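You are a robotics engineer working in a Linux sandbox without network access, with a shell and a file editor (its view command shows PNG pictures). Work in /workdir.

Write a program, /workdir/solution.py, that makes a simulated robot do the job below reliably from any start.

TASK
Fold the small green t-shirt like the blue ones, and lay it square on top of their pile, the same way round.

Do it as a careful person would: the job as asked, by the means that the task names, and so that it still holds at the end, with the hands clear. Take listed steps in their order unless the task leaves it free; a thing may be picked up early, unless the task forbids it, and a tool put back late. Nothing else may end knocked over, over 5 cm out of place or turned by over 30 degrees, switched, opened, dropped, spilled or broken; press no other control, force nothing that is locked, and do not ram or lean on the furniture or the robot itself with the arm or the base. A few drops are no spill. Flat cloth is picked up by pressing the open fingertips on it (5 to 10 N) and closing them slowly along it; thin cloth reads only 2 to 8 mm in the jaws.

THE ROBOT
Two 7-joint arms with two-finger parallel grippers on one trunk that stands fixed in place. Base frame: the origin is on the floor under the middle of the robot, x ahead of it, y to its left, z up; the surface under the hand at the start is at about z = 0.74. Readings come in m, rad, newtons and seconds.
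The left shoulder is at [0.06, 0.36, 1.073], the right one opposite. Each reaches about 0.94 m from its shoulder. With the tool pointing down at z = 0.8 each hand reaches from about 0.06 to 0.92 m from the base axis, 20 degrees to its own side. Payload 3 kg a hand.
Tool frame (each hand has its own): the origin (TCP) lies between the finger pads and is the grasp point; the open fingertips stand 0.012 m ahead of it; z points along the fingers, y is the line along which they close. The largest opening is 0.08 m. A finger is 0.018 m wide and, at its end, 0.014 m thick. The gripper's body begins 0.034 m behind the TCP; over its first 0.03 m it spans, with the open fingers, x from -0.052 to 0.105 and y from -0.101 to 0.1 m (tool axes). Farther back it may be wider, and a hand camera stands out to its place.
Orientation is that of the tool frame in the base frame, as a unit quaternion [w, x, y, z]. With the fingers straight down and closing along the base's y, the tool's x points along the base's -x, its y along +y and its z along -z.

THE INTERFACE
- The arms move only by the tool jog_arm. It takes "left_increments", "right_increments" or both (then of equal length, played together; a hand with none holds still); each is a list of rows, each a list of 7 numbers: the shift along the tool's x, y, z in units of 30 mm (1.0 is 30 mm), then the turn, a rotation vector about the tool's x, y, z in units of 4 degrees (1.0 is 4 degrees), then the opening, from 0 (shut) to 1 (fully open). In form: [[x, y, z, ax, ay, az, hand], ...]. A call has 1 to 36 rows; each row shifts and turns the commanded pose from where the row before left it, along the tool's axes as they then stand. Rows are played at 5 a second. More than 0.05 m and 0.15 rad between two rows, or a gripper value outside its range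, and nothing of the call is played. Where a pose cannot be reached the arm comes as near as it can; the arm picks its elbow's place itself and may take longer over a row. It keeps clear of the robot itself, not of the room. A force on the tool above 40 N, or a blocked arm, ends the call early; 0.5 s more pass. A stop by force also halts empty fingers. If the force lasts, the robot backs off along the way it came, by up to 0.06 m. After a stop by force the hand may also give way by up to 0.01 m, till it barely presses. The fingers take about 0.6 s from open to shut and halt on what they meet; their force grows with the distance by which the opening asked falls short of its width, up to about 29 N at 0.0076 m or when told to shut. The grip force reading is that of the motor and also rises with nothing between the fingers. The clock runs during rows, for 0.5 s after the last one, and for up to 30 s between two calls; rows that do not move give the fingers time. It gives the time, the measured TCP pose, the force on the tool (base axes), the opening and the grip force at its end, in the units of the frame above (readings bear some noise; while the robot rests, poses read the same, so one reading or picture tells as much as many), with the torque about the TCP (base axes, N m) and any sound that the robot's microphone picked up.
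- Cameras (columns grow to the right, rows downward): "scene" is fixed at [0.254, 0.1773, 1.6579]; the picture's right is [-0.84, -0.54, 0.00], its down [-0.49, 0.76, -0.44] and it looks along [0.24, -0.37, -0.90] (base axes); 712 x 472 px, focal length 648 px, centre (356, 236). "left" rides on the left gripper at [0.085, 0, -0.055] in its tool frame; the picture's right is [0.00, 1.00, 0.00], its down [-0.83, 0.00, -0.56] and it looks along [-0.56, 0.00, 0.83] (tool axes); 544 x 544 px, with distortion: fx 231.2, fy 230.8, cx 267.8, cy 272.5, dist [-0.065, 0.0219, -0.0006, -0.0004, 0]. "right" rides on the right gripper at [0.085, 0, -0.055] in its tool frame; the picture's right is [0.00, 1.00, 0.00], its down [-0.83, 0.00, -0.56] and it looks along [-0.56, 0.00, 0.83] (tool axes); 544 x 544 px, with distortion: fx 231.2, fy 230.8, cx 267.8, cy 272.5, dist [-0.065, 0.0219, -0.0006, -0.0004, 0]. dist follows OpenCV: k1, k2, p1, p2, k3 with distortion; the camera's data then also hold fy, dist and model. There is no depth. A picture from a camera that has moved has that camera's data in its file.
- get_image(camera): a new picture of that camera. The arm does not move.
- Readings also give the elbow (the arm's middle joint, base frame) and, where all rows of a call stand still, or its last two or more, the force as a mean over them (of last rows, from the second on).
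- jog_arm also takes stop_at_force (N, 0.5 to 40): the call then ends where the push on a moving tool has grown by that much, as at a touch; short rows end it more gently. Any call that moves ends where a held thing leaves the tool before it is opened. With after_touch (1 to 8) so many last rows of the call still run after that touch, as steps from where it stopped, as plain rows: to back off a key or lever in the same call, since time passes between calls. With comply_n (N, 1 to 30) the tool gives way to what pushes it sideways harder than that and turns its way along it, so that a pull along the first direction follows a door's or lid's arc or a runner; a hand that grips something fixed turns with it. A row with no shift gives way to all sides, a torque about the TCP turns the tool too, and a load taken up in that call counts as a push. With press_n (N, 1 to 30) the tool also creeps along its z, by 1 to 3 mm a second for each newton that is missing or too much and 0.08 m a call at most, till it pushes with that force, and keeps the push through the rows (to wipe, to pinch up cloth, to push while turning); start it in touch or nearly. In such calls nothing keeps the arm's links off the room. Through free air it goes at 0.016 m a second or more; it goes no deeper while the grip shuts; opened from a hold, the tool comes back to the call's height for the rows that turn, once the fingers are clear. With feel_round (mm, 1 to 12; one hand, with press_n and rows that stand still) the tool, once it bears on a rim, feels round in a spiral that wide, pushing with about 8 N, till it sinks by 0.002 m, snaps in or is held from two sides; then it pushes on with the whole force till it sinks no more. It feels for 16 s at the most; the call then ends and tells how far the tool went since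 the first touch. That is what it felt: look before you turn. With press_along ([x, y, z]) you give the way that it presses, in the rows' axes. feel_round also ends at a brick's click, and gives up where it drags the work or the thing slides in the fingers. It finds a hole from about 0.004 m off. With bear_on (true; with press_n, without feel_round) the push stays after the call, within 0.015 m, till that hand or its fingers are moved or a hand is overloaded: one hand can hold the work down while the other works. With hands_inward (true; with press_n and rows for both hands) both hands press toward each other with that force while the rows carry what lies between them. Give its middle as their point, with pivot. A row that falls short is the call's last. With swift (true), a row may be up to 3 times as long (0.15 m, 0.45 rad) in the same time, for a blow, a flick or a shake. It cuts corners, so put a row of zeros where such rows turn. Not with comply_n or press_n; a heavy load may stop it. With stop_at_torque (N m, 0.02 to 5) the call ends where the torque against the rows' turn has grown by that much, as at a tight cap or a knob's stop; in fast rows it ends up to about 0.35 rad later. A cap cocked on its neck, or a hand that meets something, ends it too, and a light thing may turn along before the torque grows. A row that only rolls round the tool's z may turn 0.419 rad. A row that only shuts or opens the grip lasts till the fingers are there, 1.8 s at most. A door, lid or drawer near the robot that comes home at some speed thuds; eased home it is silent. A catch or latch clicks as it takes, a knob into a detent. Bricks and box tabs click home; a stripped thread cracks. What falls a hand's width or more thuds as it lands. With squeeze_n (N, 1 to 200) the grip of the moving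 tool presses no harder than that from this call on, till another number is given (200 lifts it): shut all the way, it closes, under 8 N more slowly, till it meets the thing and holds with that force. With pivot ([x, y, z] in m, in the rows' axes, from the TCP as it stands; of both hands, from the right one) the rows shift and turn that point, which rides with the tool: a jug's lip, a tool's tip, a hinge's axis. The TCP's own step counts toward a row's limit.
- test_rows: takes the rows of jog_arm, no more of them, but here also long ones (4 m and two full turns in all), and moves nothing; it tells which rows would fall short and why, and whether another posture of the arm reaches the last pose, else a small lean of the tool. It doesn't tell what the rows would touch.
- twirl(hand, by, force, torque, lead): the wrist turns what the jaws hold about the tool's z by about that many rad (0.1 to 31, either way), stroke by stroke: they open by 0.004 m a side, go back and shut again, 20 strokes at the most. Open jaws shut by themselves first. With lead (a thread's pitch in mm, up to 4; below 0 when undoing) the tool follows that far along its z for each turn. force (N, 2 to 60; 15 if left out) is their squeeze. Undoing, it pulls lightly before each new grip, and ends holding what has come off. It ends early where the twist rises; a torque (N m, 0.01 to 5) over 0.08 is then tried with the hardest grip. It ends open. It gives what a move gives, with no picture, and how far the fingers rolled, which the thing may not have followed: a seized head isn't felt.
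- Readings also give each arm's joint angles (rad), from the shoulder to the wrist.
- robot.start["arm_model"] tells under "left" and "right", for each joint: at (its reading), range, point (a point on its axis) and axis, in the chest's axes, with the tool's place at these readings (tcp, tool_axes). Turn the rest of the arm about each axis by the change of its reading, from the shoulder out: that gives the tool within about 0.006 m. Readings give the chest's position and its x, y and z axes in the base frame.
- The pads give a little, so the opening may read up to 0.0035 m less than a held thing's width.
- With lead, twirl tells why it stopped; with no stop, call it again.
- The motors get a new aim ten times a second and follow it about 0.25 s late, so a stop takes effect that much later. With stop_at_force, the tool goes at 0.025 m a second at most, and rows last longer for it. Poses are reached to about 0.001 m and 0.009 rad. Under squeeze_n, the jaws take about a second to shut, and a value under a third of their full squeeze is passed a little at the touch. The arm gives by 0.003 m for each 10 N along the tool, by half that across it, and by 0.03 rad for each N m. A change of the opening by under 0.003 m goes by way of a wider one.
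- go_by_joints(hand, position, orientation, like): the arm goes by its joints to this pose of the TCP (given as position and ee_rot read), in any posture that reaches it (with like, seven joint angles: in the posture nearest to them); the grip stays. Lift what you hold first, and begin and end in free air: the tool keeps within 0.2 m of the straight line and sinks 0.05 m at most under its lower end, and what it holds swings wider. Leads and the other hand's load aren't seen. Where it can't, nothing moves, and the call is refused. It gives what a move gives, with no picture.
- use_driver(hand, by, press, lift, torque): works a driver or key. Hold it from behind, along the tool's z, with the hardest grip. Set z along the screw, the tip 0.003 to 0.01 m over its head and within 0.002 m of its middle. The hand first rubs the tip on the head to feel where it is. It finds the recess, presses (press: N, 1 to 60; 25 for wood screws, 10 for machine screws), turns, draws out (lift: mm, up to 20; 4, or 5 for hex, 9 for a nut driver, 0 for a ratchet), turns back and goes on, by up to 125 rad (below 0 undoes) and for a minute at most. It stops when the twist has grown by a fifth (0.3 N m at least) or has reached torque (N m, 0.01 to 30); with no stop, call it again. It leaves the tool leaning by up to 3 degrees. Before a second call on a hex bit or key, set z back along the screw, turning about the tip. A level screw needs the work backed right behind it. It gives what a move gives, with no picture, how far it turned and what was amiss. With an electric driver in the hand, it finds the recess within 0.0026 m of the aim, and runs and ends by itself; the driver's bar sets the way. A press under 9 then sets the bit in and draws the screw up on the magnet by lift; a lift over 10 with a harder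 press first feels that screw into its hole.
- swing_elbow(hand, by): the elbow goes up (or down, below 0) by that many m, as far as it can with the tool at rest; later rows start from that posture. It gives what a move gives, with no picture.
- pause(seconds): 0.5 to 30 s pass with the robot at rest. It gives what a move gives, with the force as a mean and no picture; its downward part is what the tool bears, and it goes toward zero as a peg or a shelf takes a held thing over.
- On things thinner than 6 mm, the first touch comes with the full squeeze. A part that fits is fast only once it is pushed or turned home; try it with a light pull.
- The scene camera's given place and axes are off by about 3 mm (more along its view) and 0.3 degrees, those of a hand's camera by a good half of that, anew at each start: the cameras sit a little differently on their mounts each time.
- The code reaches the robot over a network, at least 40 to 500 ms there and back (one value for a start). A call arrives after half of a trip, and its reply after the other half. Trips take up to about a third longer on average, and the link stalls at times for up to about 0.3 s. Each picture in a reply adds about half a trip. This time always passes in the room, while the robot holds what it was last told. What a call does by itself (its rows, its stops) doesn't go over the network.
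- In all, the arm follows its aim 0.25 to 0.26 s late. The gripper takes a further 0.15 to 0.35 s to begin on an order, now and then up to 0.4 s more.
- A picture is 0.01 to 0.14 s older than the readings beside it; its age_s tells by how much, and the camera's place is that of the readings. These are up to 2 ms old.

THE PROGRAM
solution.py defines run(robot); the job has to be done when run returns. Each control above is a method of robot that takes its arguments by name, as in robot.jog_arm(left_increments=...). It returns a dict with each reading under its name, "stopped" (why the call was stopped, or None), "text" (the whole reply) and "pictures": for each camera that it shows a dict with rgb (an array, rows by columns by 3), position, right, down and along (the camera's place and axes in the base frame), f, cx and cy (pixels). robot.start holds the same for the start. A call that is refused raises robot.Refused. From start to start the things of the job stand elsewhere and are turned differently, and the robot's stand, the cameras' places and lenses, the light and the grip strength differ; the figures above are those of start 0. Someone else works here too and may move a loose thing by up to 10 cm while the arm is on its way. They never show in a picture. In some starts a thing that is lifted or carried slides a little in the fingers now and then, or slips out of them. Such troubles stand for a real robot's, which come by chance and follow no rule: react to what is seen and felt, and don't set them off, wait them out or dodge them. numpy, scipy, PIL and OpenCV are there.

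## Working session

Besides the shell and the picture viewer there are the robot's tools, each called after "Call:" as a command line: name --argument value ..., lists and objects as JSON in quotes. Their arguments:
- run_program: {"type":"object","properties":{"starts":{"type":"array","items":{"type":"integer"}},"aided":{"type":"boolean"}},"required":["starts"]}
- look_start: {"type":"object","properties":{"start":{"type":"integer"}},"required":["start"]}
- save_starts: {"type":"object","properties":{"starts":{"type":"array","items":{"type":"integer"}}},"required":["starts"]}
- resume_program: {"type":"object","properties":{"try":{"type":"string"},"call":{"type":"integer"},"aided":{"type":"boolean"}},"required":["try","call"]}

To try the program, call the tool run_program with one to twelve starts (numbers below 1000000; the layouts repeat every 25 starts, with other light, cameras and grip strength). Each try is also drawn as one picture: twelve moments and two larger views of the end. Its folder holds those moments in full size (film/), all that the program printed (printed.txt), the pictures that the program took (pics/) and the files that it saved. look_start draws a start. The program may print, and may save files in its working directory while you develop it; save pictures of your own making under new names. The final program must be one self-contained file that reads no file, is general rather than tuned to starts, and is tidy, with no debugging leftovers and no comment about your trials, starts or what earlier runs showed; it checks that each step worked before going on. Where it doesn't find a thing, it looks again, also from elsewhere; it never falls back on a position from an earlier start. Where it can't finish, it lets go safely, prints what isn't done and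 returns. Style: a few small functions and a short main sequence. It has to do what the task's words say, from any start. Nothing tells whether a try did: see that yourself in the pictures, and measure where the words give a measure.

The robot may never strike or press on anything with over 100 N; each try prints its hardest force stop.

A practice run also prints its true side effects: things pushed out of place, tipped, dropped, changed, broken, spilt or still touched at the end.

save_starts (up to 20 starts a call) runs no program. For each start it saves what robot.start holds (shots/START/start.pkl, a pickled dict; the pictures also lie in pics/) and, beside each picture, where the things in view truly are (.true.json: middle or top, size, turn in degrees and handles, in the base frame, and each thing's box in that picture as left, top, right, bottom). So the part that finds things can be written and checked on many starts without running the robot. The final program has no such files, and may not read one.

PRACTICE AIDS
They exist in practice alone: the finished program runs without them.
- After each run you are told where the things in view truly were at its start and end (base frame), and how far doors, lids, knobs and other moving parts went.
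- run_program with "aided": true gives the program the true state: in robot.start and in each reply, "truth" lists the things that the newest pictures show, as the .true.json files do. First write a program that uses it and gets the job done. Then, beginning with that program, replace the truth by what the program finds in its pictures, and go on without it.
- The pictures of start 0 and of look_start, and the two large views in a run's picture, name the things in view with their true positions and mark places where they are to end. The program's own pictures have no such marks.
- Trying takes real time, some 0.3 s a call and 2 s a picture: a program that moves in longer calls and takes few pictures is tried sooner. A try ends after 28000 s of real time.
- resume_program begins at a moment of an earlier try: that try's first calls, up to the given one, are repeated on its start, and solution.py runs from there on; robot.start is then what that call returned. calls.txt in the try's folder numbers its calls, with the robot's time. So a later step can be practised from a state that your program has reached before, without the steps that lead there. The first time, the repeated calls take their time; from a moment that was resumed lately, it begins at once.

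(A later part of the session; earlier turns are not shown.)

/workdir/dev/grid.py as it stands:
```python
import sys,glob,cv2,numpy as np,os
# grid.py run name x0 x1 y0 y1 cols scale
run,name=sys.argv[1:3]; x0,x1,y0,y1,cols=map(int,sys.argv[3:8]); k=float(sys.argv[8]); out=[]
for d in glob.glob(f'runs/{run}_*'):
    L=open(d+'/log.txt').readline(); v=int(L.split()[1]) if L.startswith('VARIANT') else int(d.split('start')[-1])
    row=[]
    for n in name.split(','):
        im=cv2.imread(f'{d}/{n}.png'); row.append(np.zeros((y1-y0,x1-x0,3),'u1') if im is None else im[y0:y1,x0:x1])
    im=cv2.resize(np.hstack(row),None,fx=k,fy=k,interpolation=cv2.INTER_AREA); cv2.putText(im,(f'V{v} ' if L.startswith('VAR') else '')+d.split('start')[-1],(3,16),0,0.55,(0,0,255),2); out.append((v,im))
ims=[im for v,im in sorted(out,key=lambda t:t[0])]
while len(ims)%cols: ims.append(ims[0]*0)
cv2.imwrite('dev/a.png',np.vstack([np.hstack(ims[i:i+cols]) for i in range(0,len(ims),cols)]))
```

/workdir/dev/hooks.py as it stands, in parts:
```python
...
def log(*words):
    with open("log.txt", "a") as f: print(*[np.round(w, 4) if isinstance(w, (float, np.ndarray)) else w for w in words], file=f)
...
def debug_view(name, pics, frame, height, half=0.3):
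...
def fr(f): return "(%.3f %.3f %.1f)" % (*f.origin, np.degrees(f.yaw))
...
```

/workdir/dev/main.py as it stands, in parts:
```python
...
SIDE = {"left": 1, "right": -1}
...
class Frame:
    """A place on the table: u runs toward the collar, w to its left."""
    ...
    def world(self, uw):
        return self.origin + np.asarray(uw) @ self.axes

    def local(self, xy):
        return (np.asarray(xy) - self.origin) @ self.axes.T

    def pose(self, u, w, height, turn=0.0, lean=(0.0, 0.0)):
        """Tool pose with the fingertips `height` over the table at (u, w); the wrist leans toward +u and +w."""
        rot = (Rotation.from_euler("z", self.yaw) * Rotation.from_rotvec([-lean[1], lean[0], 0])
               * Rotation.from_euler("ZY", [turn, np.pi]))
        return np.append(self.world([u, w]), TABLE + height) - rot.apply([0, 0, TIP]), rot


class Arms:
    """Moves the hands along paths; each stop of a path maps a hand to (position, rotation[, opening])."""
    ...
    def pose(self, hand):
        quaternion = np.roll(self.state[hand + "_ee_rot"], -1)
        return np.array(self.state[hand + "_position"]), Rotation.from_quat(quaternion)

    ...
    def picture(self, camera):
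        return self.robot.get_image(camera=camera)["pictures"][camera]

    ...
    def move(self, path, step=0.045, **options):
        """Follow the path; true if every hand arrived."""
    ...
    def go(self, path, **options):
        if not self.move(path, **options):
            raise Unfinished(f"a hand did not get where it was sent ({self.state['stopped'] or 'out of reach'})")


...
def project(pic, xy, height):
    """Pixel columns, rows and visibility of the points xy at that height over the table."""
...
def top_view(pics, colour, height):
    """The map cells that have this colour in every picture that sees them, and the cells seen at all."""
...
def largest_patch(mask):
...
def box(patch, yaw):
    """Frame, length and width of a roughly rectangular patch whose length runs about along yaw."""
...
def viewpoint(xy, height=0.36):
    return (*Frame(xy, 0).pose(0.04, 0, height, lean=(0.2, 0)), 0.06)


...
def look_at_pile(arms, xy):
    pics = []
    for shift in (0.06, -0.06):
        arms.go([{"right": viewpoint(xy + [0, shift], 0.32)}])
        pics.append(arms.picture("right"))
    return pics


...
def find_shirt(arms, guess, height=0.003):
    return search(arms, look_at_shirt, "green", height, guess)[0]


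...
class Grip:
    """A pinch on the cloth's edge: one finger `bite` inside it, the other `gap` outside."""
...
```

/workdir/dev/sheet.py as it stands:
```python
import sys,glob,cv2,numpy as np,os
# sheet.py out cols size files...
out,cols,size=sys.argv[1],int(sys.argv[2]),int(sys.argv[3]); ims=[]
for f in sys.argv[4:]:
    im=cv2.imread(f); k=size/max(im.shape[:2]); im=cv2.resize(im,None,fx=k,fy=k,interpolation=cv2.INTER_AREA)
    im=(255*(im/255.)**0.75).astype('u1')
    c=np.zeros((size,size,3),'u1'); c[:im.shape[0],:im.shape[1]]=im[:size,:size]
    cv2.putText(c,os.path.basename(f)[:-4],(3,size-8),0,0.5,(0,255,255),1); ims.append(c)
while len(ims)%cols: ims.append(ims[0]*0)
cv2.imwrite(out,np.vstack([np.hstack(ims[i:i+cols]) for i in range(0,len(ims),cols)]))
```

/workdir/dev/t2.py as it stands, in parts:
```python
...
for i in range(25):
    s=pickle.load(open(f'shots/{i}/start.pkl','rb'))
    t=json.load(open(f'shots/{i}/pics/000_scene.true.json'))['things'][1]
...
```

View /workdir/dev/a.png

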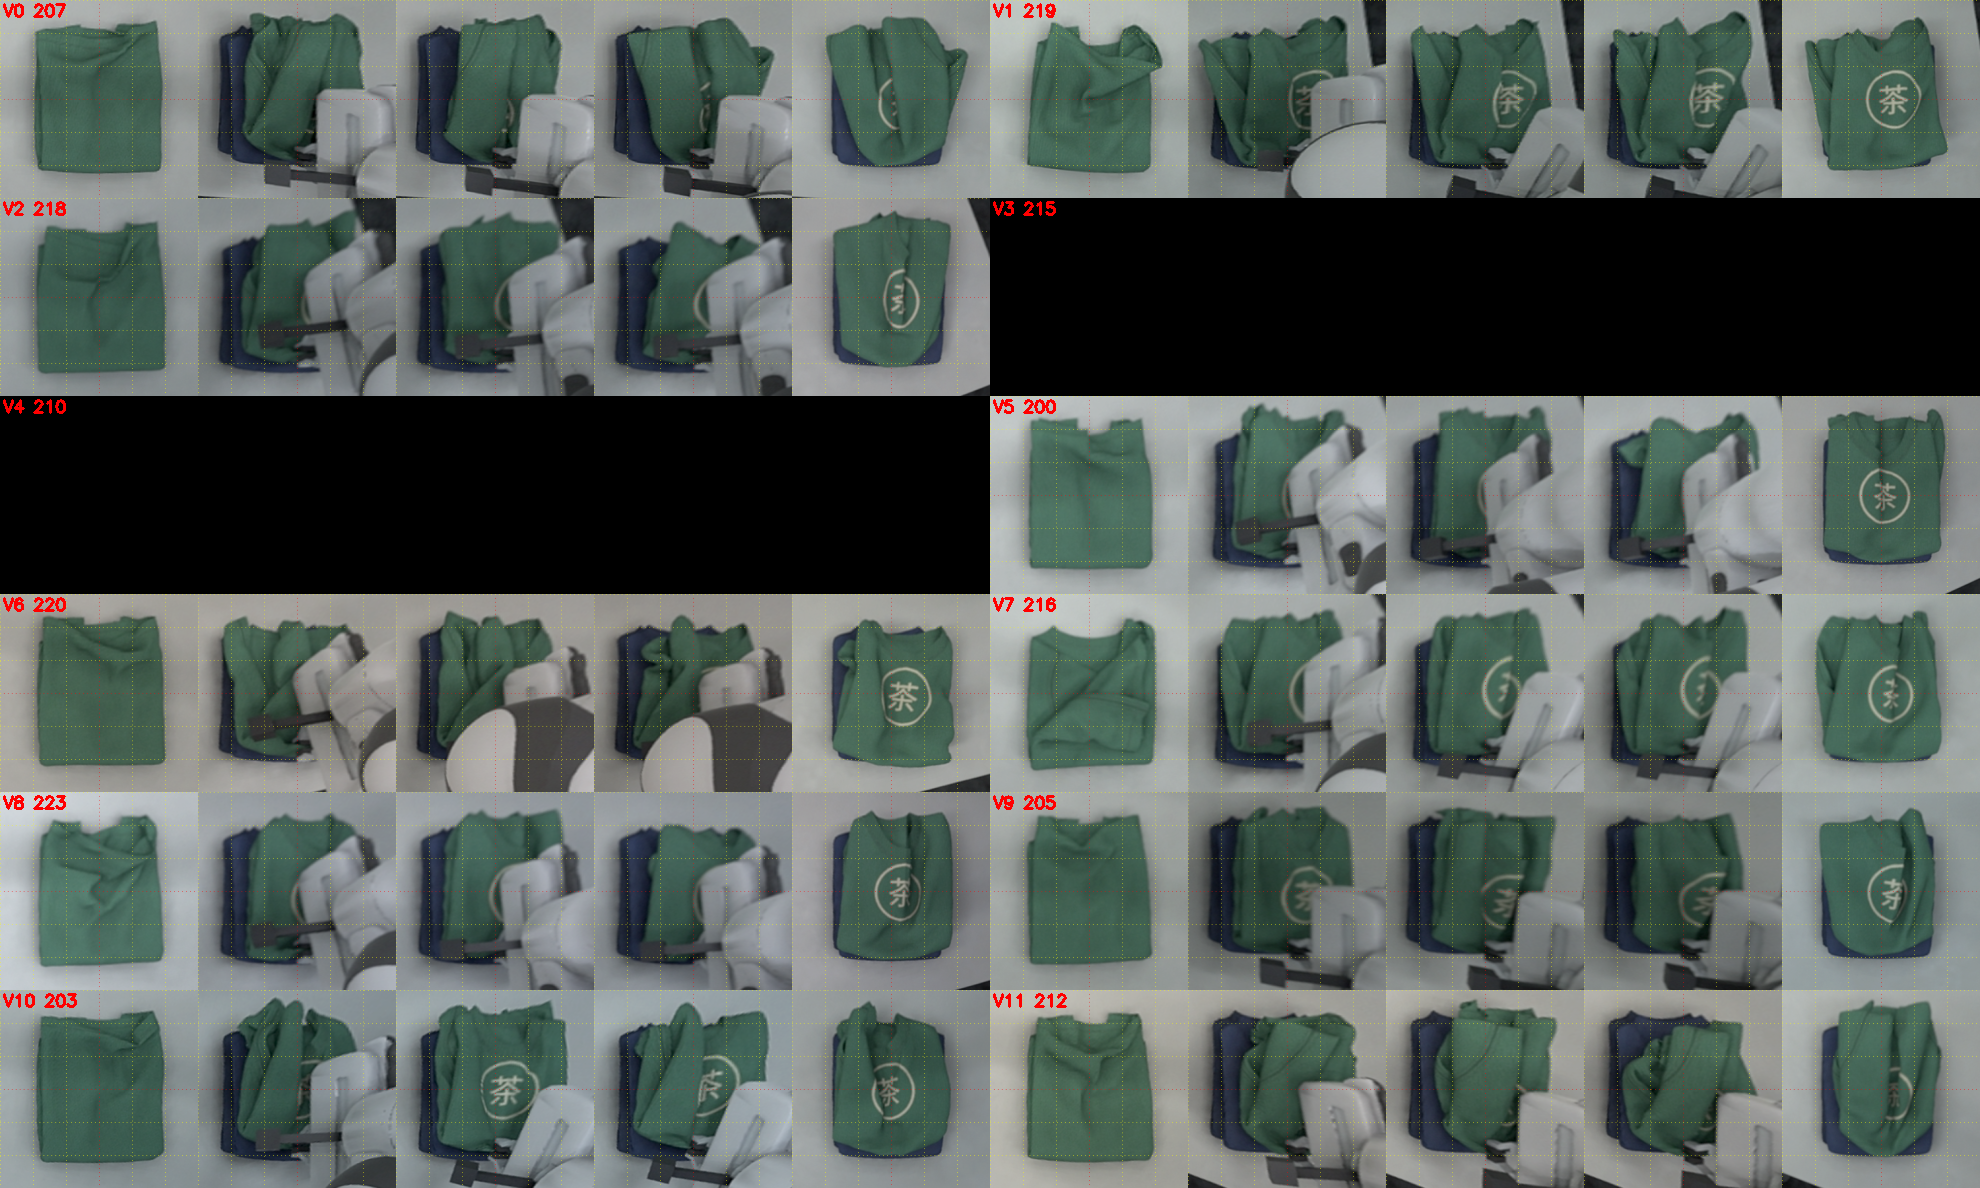

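```bash
cd /workdir && python3 dev/grid.py 010 hang0left,hang0right 60 484 0 400 4 0.58 2>/dev/null; cp dev/a.png dev/b.png; python3 dev/grid.py 010 flat,side1 0 600 30 570 4 0.4 2>/dev/null; grep '^M' runs/010_start215/log.txt | tail -2; grep '^M' runs/010_start210/log.txt | tail -9 | sed -E 's/ g=[-0-9.]*//g; s/ [0-9]{2}:[0-9:]*//'; grep -h '^M slide' runs/010_*/log.txt | sed -E 's/ q=\[[^]]*\]//g; s/ [0-9]{2}:[0-9:]*//' | grep -v ':338' | head -20
```

```text
M look_at_shirt:217 t=8.0 19:30:56 | l [0.5788, 0.0783, 1.1123] F[0.1, -0.9, 0.6] o=0.0602 g=0.0 q=[0.29, 0.22, 0.199, 1.651, 0.047, 1.452, 0.478] | r [0.5821, -0.2212, 1.1156] F[0.7, 0.2, 0.8] o=0.0599 g=0.1 q=[0.147, 0.068, 0.099, 1.834, 0.038, 1.435, 0.239]
M slide_into_reach:336 t=11.8 19:31:17 | l [0.5354, 0.052, 0.7581] F[0.7, 0.0, -0.2] o=0.0602 g=0.1 q=[0.459, 0.618, 0.103, 2.11, -0.131, 0.429, 0.941] | r [0.6025, -0.1796, 0.755] F[-0.2, 0.4, 2.6] o=0.0599 g=0.1 q=[0.22, 0.634, 0.091, 2.091, -0.117, 0.426, 0.127]
M slide_into_reach:336 t=12.2 | l [0.5906, 0.3162, 0.758] F[-0.2, -1.0, 1.0] o=0.0599 q=[0.003, 0.557, 0.066, 2.239, -0.091, 0.347, -0.073] | r [0.5376, 0.0832, 0.7594] F[-0.8, 0.3, 0.8] o=0.0599 q=[0.738, 0.782, 0.009, 1.77, -0.012, 0.588, 0.967]
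M slide_into_reach:337 t=16.6 | l [0.4219, 0.1843, 0.755] F[1.0, 1.0, 4.5] o=0.0599 q=[0.456, 0.38, -0.005, 2.663, -0.017, 0.093, 0.461] | r [0.422, -0.0562, 0.7548] F[1.0, 1.4, 3.5] o=0.0599 q=[0.642, 0.473, 0.042, 2.445, -0.073, 0.218, 0.761]
M slide_into_reach:338 t=17.7 | l [0.4217, 0.1834, 0.8503] F[0.2, -0.7, -0.4] o=0.0599 q=[0.428, 0.047, 0.026, 2.719, 0.007, 0.379, 0.44] | r [0.4209, -0.0569, 0.8492] F[0.4, 0.4, -0.1] o=0.0599 q=[0.623, 0.199, 0.072, 2.492, -0.04, 0.459, 0.73]
M look_at_shirt:217 t=19.9 | l [0.5498, 0.2123, 1.1117] F[0.5, 0.3, 0.2] o=0.0599 q=[0.328, -0.021, -0.054, 1.955, 0.051, 1.398, 0.262] | r [0.5486, -0.0877, 1.112] F[0.1, -0.4, -0.2] o=0.0599 q=[0.461, 0.117, 0.017, 1.785, 0.091, 1.415, 0.454]
M fold_side:351 t=22.7 | l [0.3797, 0.1474, 0.9718] F[-0.8, 0.1, -0.6] o=0.0599 q=[0.447, -0.347, 0.147, 2.717, 0.07, 0.775, 0.543] | r [0.6103, -0.1326, 0.972] F[0.0, 0.4, -0.2] o=0.0599 q=[0.412, 0.255, -0.023, 2.0, 0.012, 0.895, 0.386]
M pinch:292 t=25.1 | l [0.3797, -0.0889, 0.7602] F[0.0, 0.1, 0.2] o=0.033 q=[0.75, 0.592, 0.175, 2.171, -0.244, 0.393, 1.121] | r [0.6112, -0.173, 0.7588] F[-0.7, -0.8, 1.3] o=0.0331 q=[0.372, 0.641, -0.042, 2.061, 0.056, 0.435, 0.291]
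M pinch:294 t=29.1 | l [0.3804, -0.0894, 0.7544] F[1.6, 0.6, 6.6] o=0.0043 q=[0.766, 0.606, 0.159, 2.166, -0.255, 0.38, 1.133] | r [0.6119, -0.1726, 0.7545] F[-0.5, -0.2, 5.8] o=0.0027 q=[0.375, 0.651, -0.042, 2.056, 0.051, 0.428, 0.291]
M turn_over:304 t=32.8 | l [0.381, -0.0049, 0.7869] F[0.3, 0.9, -1.0] o=0.0043 q=[0.628, 0.408, 0.185, 2.416, -0.218, 0.333, 1.005] | r [0.6097, 0.0735, 0.7879] F[-0.6, -0.6, 1.7] o=0.0026 q=[0.956, 0.885, -0.346, 1.543, 0.384, 0.78, 0.449]
M turn_over:306 t=34.2 | l [0.3812, -0.0012, 0.7896] F[-0.8, -0.9, 0.3] o=0.0499 q=[0.621, 0.396, 0.187, 2.428, -0.216, 0.332, 1.0] | r [0.609, 0.0832, 0.7889] F[1.5, -0.2, -0.4] o=0.0496 q=[0.962, 0.899, -0.344, 1.511, 0.38, 0.798, 0.473]
M slide_into_reach:336 t=12.6 | l [0.4894, 0.2563, 0.7564] F[0.0, -0.3, 0.5] o=0.06 g=0.6 | r [0.5229, 0.0199, 0.7578] F[-0.2, 0.2, 0.6] o=0.0599 g=0.0
M slide_into_reach:337 t=15.0 | l [0.5098, 0.1941, 0.7549] F[-0.2, 1.4, 3.9] o=0.06 g=0.1 | r [0.545, -0.0417, 0.7548] F[-0.6, 1.3, 5.1] o=0.0599 g=0.2
M slide_into_reach:336 t=13.5 | l [0.4089, 0.1745, 0.7586] F[-0.1, 0.6, -0.1] o=0.0599 g=0.1 | r [0.4725, -0.0536, 0.7597] F[-0.3, -0.5, 0.0] o=0.06 g=0.0
M slide_into_reach:337 t=16.2 | l [0.3598, 0.1522, 0.7548] F[0.8, -0.5, 5.2] o=0.0599 g=0.2 | r [0.4029, -0.0834, 0.7547] F[1.0, 0.6, 3.3] o=0.06 g=0.1
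M slide_into_reach:336 t=14.2 | l [0.5801, 0.2315, 0.7559] F[0.0, 0.1, 0.8] o=0.0599 g=0.1 | r [0.5031, 0.0048, 0.7553] F[0.4, -0.4, 0.9] o=0.0601 g=0.0
M slide_into_reach:337 t=18.0 | l [0.4599, 0.1554, 0.7547] F[0.4, 0.2, 3.8] o=0.0599 g=0.1 | r [0.455, -0.0851, 0.7549] F[1.0, 1.4, 4.3] o=0.0601 g=0.0
M slide_into_reach:336 t=12.2 | l [0.5906, 0.3162, 0.758] F[-0.2, -1.0, 1.0] o=0.0599 g=0.1 | r [0.5376, 0.0832, 0.7594] F[-0.8, 0.3, 0.8] o=0.0599 g=0.1
M slide_into_reach:337 t=16.6 | l [0.4219, 0.1843, 0.755] F[1.0, 1.0, 4.5] o=0.0599 g=0.1 | r [0.422, -0.0562, 0.7548] F[1.0, 1.4, 3.5] o=0.0599 g=0.1
M slide_into_reach:336 t=12.2 | l [0.5534, 0.2391, 0.7589] F[0.6, 0.7, -0.4] o=0.0601 g=0.0 | r [0.5608, -0.0029, 0.7568] F[0.0, -0.2, 0.5] o=0.0596 g=0.0
M slide_into_reach:337 t=14.8 | l [0.6026, 0.2069, 0.7548] F[-1.2, 0.7, 5.8] o=0.0601 g=0.0 | r [0.634, -0.0302, 0.7548] F[-1.8, 1.2, 4.9] o=0.0596 g=0.3
M slide_into_reach:336 t=11.8 | l [0.5354, 0.052, 0.7581] F[0.7, 0.0, -0.2] o=0.0602 g=0.1 | r [0.6025, -0.1796, 0.755] F[-0.2, 0.4, 2.6] o=0.0599 g=0.1
M slide_into_reach:336 t=13.8 | l [0.4644, 0.2117, 0.7558] F[0.9, 0.1, 0.5] o=0.0598 g=0.0 | r [0.4931, -0.0274, 0.7587] F[-0.7, -0.4, -0.1] o=0.0597 g=0.0
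M slide_into_reach:337 t=16.6 | l [0.4064, 0.1512, 0.7548] F[1.4, 0.0, 3.9] o=0.06 g=0.1 | r [0.4356, -0.0863, 0.7547] F[1.3, 1.3, 4.1] o=0.0597 g=0.1
M slide_into_reach:336 t=13.9 | l [0.4944, 0.2401, 0.7576] F[-0.1, 0.3, 0.3] o=0.0602 g=0.1 | r [0.4985, -0.0013, 0.7567] F[0.8, 0.3, 0.4] o=0.0599 g=0.0
M slide_into_reach:337 t=16.5 | l [0.4765, 0.1782, 0.7547] F[0.3, 0.4, 2.8] o=0.0602 g=0.0 | r [0.4807, -0.0612, 0.7549] F[1.3, 0.9, 4.7] o=0.0599 g=0.0
M slide_into_reach:336 t=12.8 | l [0.5306, 0.1888, 0.755] F[1.3, -0.4, 1.3] o=0.0599 g=0.1 | r [0.5075, -0.051, 0.7598] F[-0.7, -0.2, -0.4] o=0.0601 g=0.1
M slide_into_reach:337 t=14.9 | l [0.5207, 0.1734, 0.7549] F[-0.4, 0.0, 3.2] o=0.0599 g=0.0 | r [0.5221, -0.0666, 0.7546] F[-0.1, 1.1, 4.0] o=0.0601 g=0.3
```

View /workdir/dev/b.png

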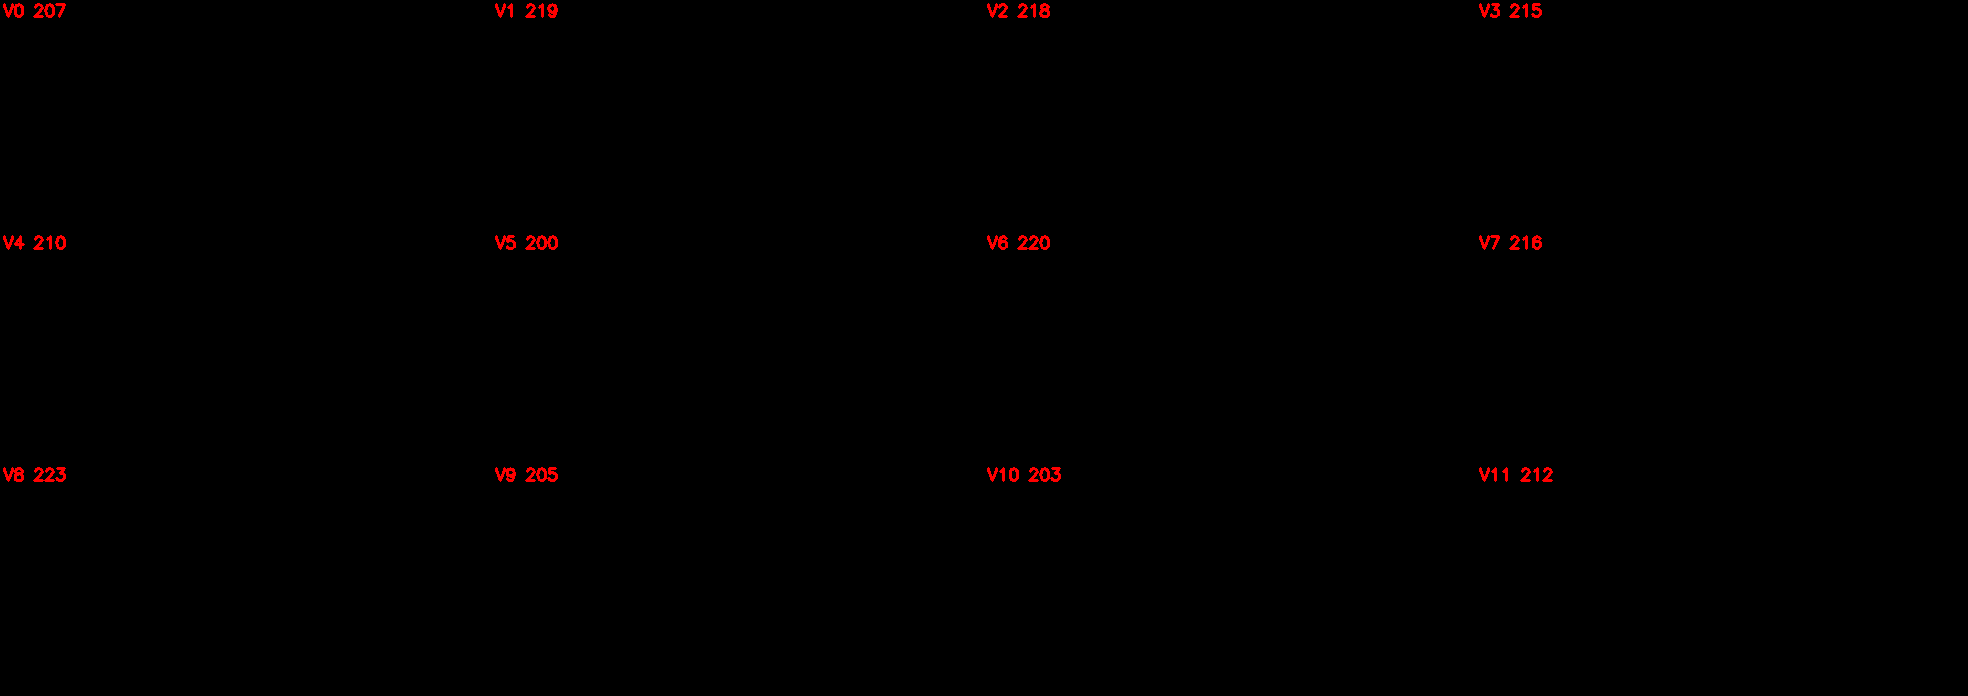

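View /workdir/dev/a.png

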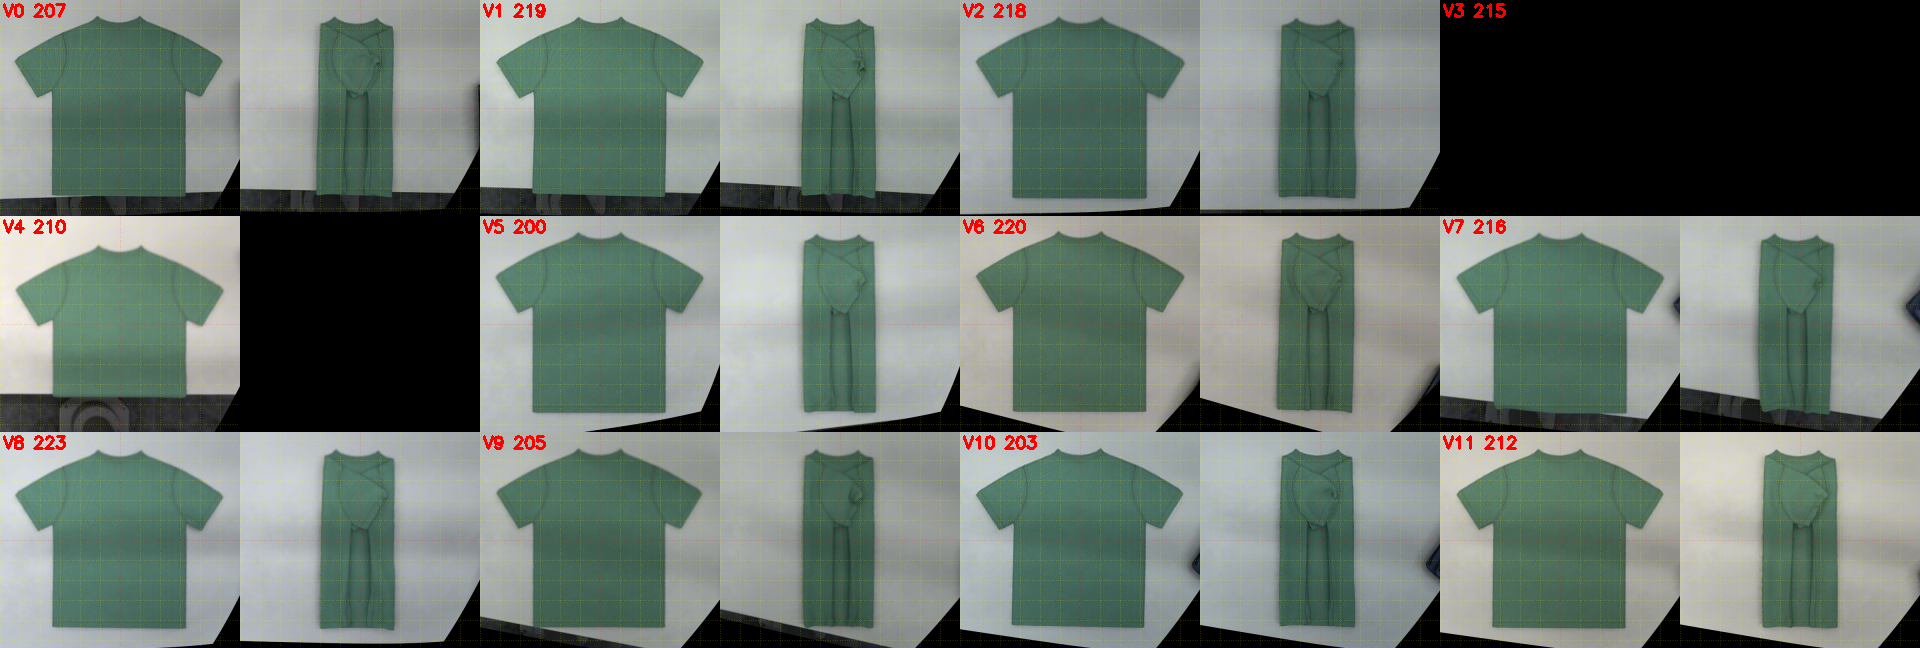

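```bash
cd /workdir && ls runs/010_start205 && cat > dev/t5.py <<'E'
import sys,json,pickle
sys.path.insert(0,'dev')
from main import *
X=np.stack(np.meshgrid(np.arange(1.3,0.1,-0.006),np.arange(0.9,-0.9,-0.006),indexing='ij'),-1)
ims=[]
for i in [0,1,4,7,10,11,12,15,16,17,19,20]:
    s=pickle.load(open(f'shots/{i}/start.pkl','rb')); acc=np.zeros(X.shape[:2]+(3,),'u1')
    for c in('left','right','scene'):
        pic=s['pictures'][c]; col,row,seen=project(pic,X,0); acc[seen]=cv2.remap(pic['rgb'],col,row,cv2.INTER_LINEAR)[seen]
    for x in np.arange(0.2,1.3,0.2): acc[int((1.3-x)/0.006),::3]=(255,255,0)
    for y in np.arange(-0.8,0.9,0.2): acc[::3,int((0.9-y)/0.006)]=(255,255,0)
    cv2.putText(acc,str(i),(3,16),0,0.6,(255,0,0),2); ims.append(acc)
cv2.imwrite('dev/a.png',cv2.resize(np.vstack([np.hstack(ims[i:i+4]) for i in range(0,12,4)])[...,::-1],None,fx=1.4,fy=1.4))
E
python3 dev/t5.py; cut -c1-150 runs/010_start205/calls.txt | sed -n 36,48p
```

```text
calls.txt
drape0.png
drape1.png
drape2.png
film
film.png
final.png
flat.png
hang0l.png
hang0r.png
hang1l.png
hang1r.png
hang2l.png
hang2r.png
log.txt
packet.png
pics
printed.txt
side-1.png
side1.png
solution.py
36 76.3 s jog_arm
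37 76.5 s get_image
38 76.8 s get_image
39 79.0 s jog_arm
40 83.1 s jog_arm
41 86.0 s jog_arm
42 89.7 s jog_arm
43 95.9 s jog_arm
44 99.4 s jog_arm
45 99.6 s get_image
46 99.9 s get_image
47 103.7 s jog_arm
48 103.9 s get_image
```

View /workdir/dev/a.png

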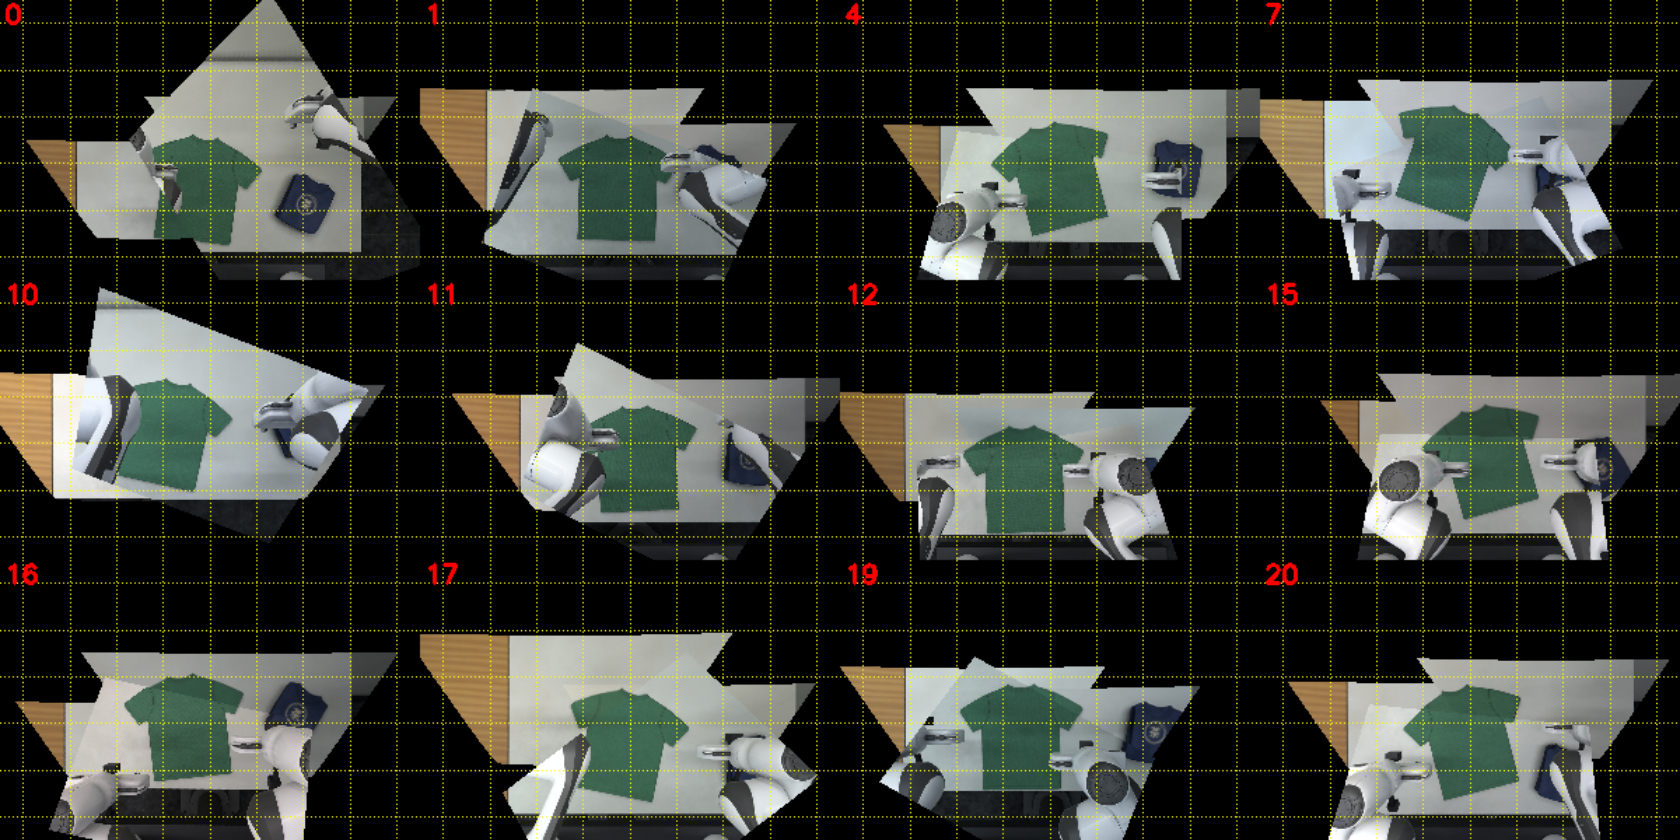

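```bash
cd /workdir && python3 dev/grid.py 010 hang0l,hang0r 60 484 0 400 4 0.58 2>/dev/null; cp dev/a.png dev/b.png; for s in 72 122 11 61; do ls runs/008_start$s/pics/*.png | tail -7; done > /tmp/l.txt; python3 - <<'E'
import subprocess
L=open('/tmp/l.txt').read().split()
sel=[f for i,f in enumerate(L) if i%7 in (0,2,3,4)]
subprocess.run(['python3','dev/sheet.py','dev/a.png','8','250']+sel)
E
```

```text
(no output)
```

View /workdir/dev/b.png

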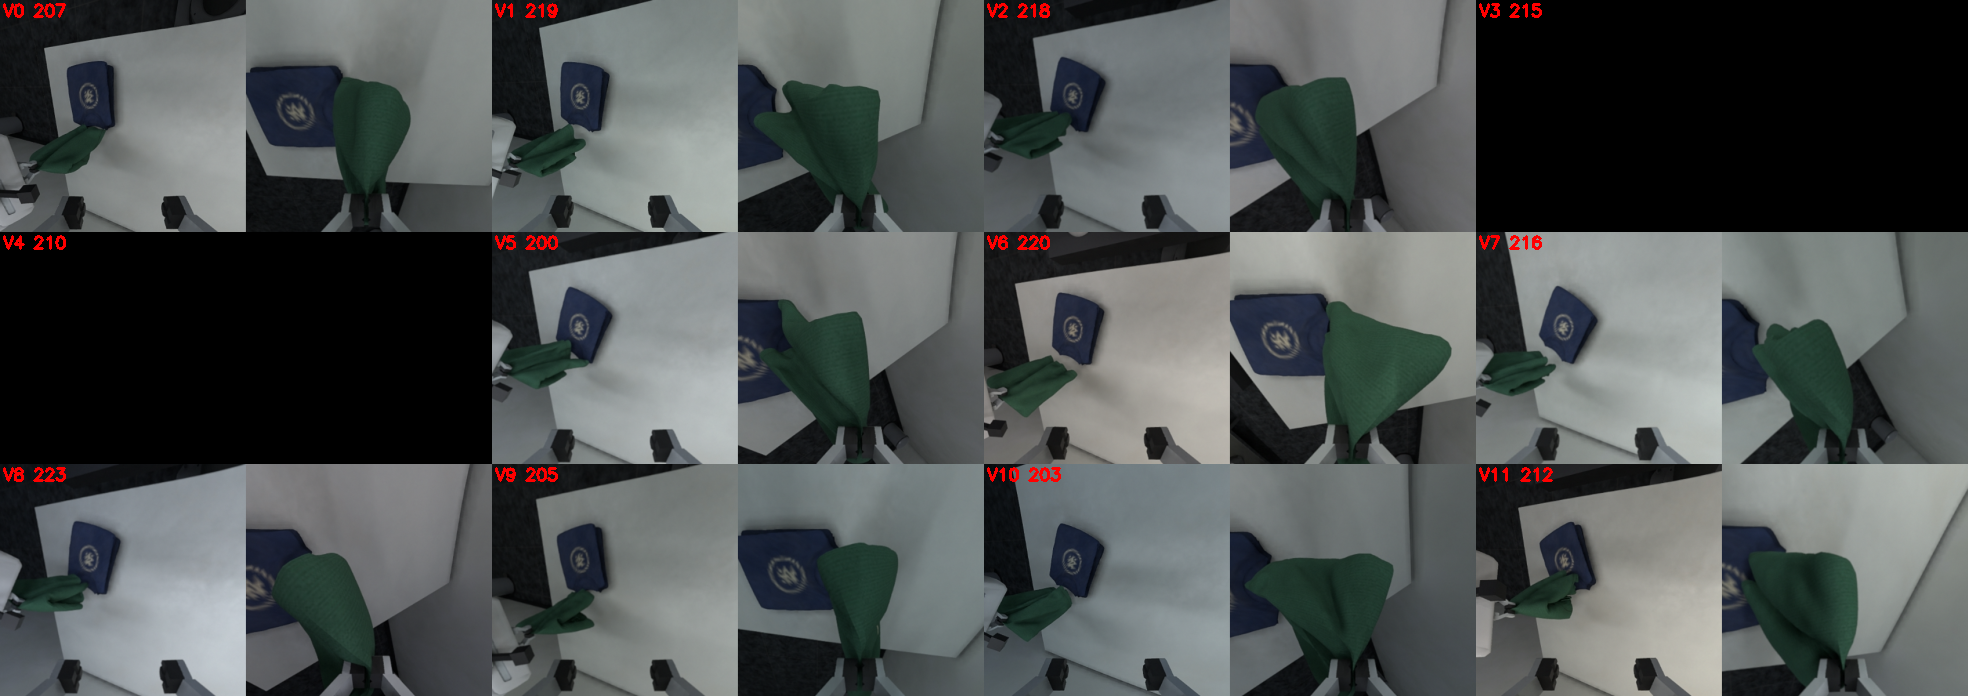

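View /workdir/dev/a.png

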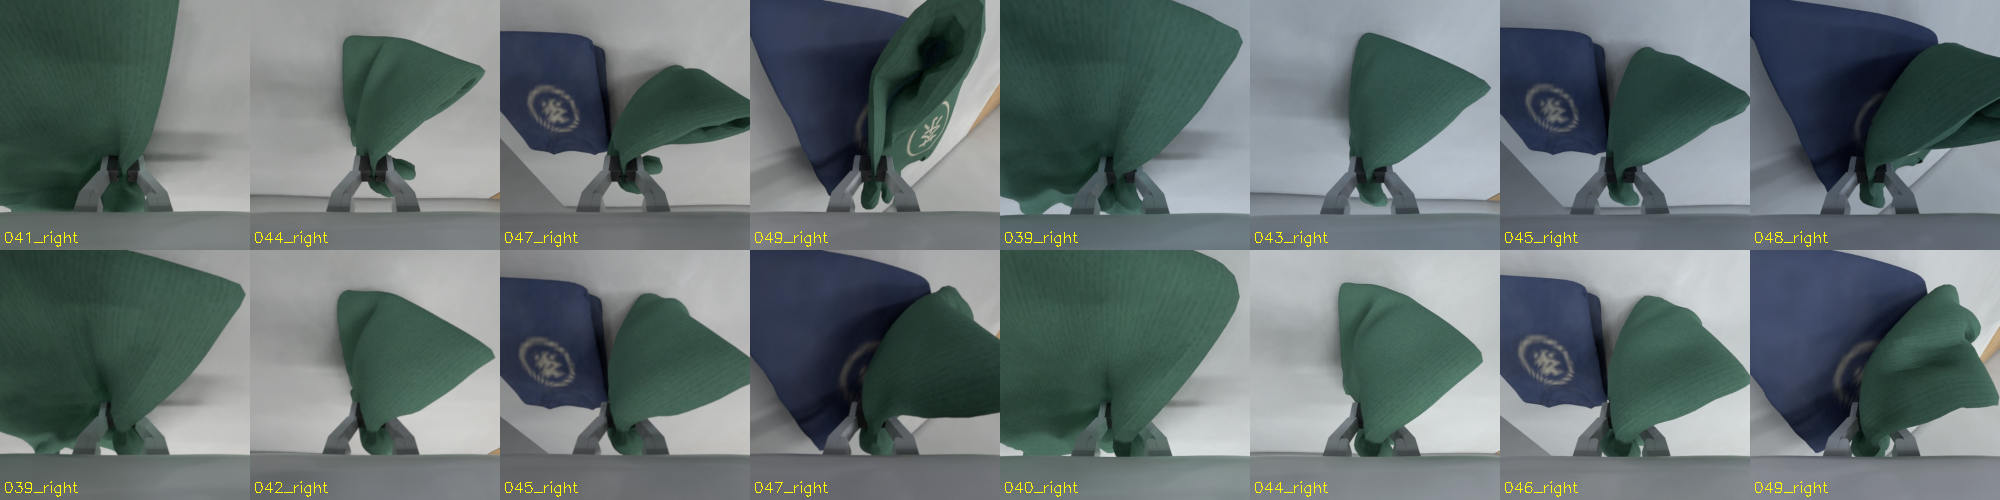

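```bash
cd /workdir && cat >> dev/hooks.py <<'E'
def resumed(robot):
    robot.start.setdefault("chest position", [0, 0, 1.073])
    robot.start.setdefault("arm_model", {h: {"point": [[0.06, 0.36 * s, 0]]} for h, s in SIDE.items()})
    if "left_position" not in robot.start: robot.start.update(robot.pause(seconds=0.5))
    return Arms(robot)
def spy(a, pile, du=0.06):
    a.move([{"left": (*Frame(pile.origin + [0, 0.34], 0).pose(du, 0, 0.3, lean=(0.15, 0.6)), 0.06)}])
def truth(a):
    r = a.robot.get_image(camera='right')
    t = [t for t in r.get('truth', []) if 'green' in t['name']]
    if t: log('top_z', t[0]['top_z'], t[0]['centre'][2])
def snap(a, name, cams=("left", "right")):
    cv2.imwrite(name + ".png", np.hstack([a.picture(h)["rgb"][:400, :544] for h in cams])[..., ::-1])
E
cat > dev/e7.py <<'E'


def push(a, frames, u, height=0.012):
    a.go([{"right": (*frames[0].pose(u, 0, z), 0.08)} for z in (0.08, 0.035)] + [{"right": frames[0].pose(u, 0, z)} for z in (0.025, height)])
    a.move([{"right": frames[0].pose(u, 0, height)}] * 5 + [{"right": f.pose(u, 0, height)} for f in frames[1:]], step=0.025, press_n=4)
    a.go([{"right": frames[-1].pose(u, 0, 0.1)}])
def pinch_fold(a, packet, length, bite=0.025, turn=np.pi / 2):
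    grip = Grip(packet, (-length / 2, 0), (1, 0), bite, 0.012, turn)
    a.go([{"right": (*grip.pose(0, z), grip.opening)} for z in (0.1, 0.03, 0.02)])
    position, rot = a.pose("right")
    inward = np.append(packet.axes[0], 0) * (grip.opening / 2 - 0.002)
    a.move([{"right": (position + inward * np.clip((k + 0.5) / 5, 0, 1) - [0, 0, 0.0002 * (k + 4)], rot,
                          grip.opening * (1 - np.clip((k + 1) / 5, 0, 1)))} for k in range(-4, 7)], press_n=9)
    return packet.world([-length / 2 + bite, 0])
def run(robot):
    a = resumed(robot)
    pile = Frame((0.481, -0.384), np.radians(10.5)); pile.length, pile.width, pile.height = 0.217, 0.175, 0.037
    try:
        packet, L, W = box(find_shirt(a, np.array([0.62, 0.07]), 0.012), 0.2); log("packet", fr(packet), L, W)
        a.go([{"left": viewpoint(np.array([0.5, 0.35]))}])
        goal = Frame(pile.world([pile.length / 2 + 0.03 + L / 2, 0]), pile.yaw)
        push(a, [packet, Frame(goal.world([0, 0.22]), goal.yaw), goal], -0.05)
        a.go([{"right": viewpoint(goal.world([-0.05, 0]), 0.3)}]); pics = [a.picture("right")]
        packet, L, W = box(largest_patch(top_view(pics, "green", 0.012)[0]), goal.yaw); log("pushed", fr(goal), fr(packet), L, W)
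        debug_view("packet", pics, packet, 0.015, 0.15)
        u0, w0 = pile.local(pinch_fold(a, packet, L))
        spy(a, pile, 0.12); H = 0.1; far = pile.length / 2; end = -far + 0.012
        for k, (u, z) in enumerate([(u0 - 0.01, 0.06), (u0 - 0.03, H), (far - 0.05, H), (-0.03, 0.085), (end, pile.height + 0.02)]):
            a.go([{"right": pile.pose(u, 0, z, np.pi / 2)}], step=0.025); snap(a, f"s{k}")
        a.go([{"right": (*pile.pose(end - on, 0, pile.height + 0.02 + up, np.pi / 2), 0.04)} for on, up in ((0, 0), (0.005, 0), (0.01, 0.005), (0.02, 0.015), (0.02, 0.08))])
        a.go([{"left": viewpoint(np.array([0.45, 0.3]))}])
        debug_view("final", look_at_pile(a, pile.origin), pile, pile.height + 0.02, 0.15); truth(a)
    except Unfinished as e: log("UNFINISHED", e)
E
cat dev/main.py dev/hooks.py dev/e7.py > solution.py && python3 -c "import solution"
```

```text
(no output)
```

Call:
resume_program --try "010_start205" --call 36 --aided true

```text
start 205: the program ran to its end; ended at 98 s after 10 calls; force stops 1, the hardest at 40 N; side effects: tee pile is still touched; picture: runs/011_start205/film.png
truly, at the start (base frame, m): small green t-shirt middle [0.584, 0.101, 0.742]; folded blue t-shirt middle [0.485, -0.384, 0.771], turned -80.0 degrees; folded blue t-shirt middle [0.496, -0.372, 0.75], turned -83.0 degrees
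truly, at the end (base frame, m): small green t-shirt middle [0.716, -0.34, 0.752]; folded blue t-shirt middle [0.487, -0.384, 0.77], turned -80.0 degrees; folded blue t-shirt middle [0.497, -0.372, 0.75], turned -82.0 degrees
```

```bash
cd /workdir; cat runs/011_start205/log.txt | sed -E 's/ q=\[[^]]*\]//g' | cut -c1-250
```

```text
M look_at_shirt:217 t=79.3 20:20:15 | l [0.6621, 0.2205, 1.1114] F[0.6, 0.7, 0.0] o=0.0599 g=0.0 | r [0.6639, -0.0796, 1.1125] F[0.8, 0.3, -0.1] o=0.0599 g=0.1
packet (0.624 0.078 13.5) 0.2245 0.1781
M run:481 t=82.0 20:20:19 | l [0.5402, 0.3522, 1.1102] F[-0.6, -0.3, 0.6] o=0.0599 g=0.0
M push:465 t=84.9 20:20:26 | r [0.5735, 0.0684, 0.7634] F[-1.2, 0.1, 2.1] o=0.0797 g=0.1
M push:466 t=90.2 20:21:19 | r [0.6804, -0.3466, 0.7627] F[1.0, 1.2, 4.2] o=0.0797 g=0.1
M push:467 t=92.0 20:21:27 | r [0.677, -0.3468, 0.8495] F[-0.5, -0.8, -0.2] o=0.0797 g=0.2
M run:484 t=93.7 20:21:28 | r [0.7218, -0.3466, 1.0521] F[-0.3, 0.4, 0.1] o=0.0601 g=0.0
pushed (0.728 -0.338 10.5) (0.729 -0.338 12.9) 0.2277 0.1805
M pinch_fold:470 t=98.3 20:21:33 | r [0.628, -0.3646, 0.792] F[-0.3, 0.0, 0.1] o=0.0376 g=0.7
FAIL pinch_fold:470 stopped in row 16 (right hand): the force on the tool passed its limit at 40 N (the readings are from after the stop); the commanded pose is now the measured one ['stopped in row 16 (right hand): the force on the tool passed its l
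UNFINISHED a hand did not get where it was sent (stopped in row 16 (right hand): the force on the tool passed its limit at 40 N (the readings are from after the stop); the commanded pose is now the measured one)
```

View /workdir/runs/011_start205/packet.png

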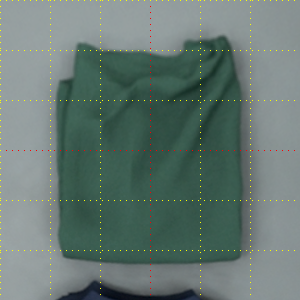

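```bash
cd /workdir && sed -i 's|pile.length / 2 + 0.03 + L / 2|pile.length / 2 + 0.07 + L / 2|' dev/e7.py && cat dev/main.py dev/hooks.py dev/e7.py > solution.py
```

```text
(no output)
```

Call:
resume_program --try "010_start205" --call 36 --aided true

```text
start 205: the program ran to its end; ended at 126 s after 34 calls; force stops 0; side effects: none; picture: runs/012_start205/film.png
truly, at the start (base frame, m): small green t-shirt middle [0.584, 0.101, 0.742]; folded blue t-shirt middle [0.485, -0.384, 0.771], turned -80.0 degrees; folded blue t-shirt middle [0.496, -0.372, 0.75], turned -83.0 degrees
truly, at the end (base frame, m): small green t-shirt middle [0.474, -0.378, 0.793]; folded blue t-shirt middle [0.485, -0.384, 0.771], turned -80.0 degrees; folded blue t-shirt middle [0.496, -0.372, 0.75], turned -83.0 degrees
```

```bash
cd /workdir; cat > dev/show.sh <<'E'
d=$(ls -d runs/* | tail -1)
sed -E 's/ q=\[[^]]*\]//g; s/ [0-9]{2}:[0-9:]*//' $d/log.txt | grep -E -v '^M.*o=0.0[4-9][0-9]* g=[-0-9.]*$' | cut -c1-200
python3 - $d <<'P'
import sys,cv2,glob,numpy as np
d=sys.argv[1]; ims=[cv2.resize(cv2.imread(f),(660,243),interpolation=cv2.INTER_AREA) for f in sorted(glob.glob(d+'/s[0-9].png'))]
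ims=[(255*(i/255.)**0.7).astype('u1') for i in ims]
for n in ('packet','final'):
    i=cv2.imread(f'{d}/{n}.png')
    if i is not None:
        i=cv2.resize(i,None,fx=.81,fy=.81); c=np.zeros((243,660,3),'u1'); c[:,:i.shape[1]]=i; ims.append(c)
while len(ims)%3: ims.append(ims[0]*0)
cv2.imwrite('dev/a.png',np.vstack([np.hstack(ims[i:i+3]) for i in range(0,len(ims),3)]))
P
E
bash dev/show.sh
```

```text
packet (0.625 0.078 13.4) 0.2246 0.1777
pushed (0.767 -0.331 10.5) (0.765 -0.332 12.9) 0.2257 0.1803
M pinch_fold:470 t=98.3 | r [0.6615, -0.3586, 0.7722] F[-0.3, -0.8, -0.5] o=0.0372 g=0.1
M pinch_fold:473 t=101.2 | r [0.6777, -0.3553, 0.7591] F[-2.6, -1.4, 8.8] o=0.003 g=30.1
M run:490 t=105.8 | r [0.6679, -0.3499, 0.808] F[0.0, 0.4, -0.2] o=0.0033 g=29.7
M run:490 t=107.6 | r [0.6499, -0.3527, 0.8509] F[-0.2, -0.2, -1.3] o=0.0033 g=29.6
M run:490 t=110.0 | r [0.5385, -0.3706, 0.8532] F[1.5, 0.0, 0.1] o=0.0033 g=30.1
M run:490 t=112.1 | r [0.4513, -0.3899, 0.8357] F[-0.3, 0.2, -0.3] o=0.0033 g=30.0
M run:490 t=114.0 | r [0.3838, -0.3996, 0.8105] F[1.1, 0.4, 0.0] o=0.0033 g=30.0
M run:491 t=116.8 | r [0.3692, -0.4091, 0.8878] F[-0.8, 0.2, -0.4] o=0.0399 g=0.1
top_z 0.819 0.793
```

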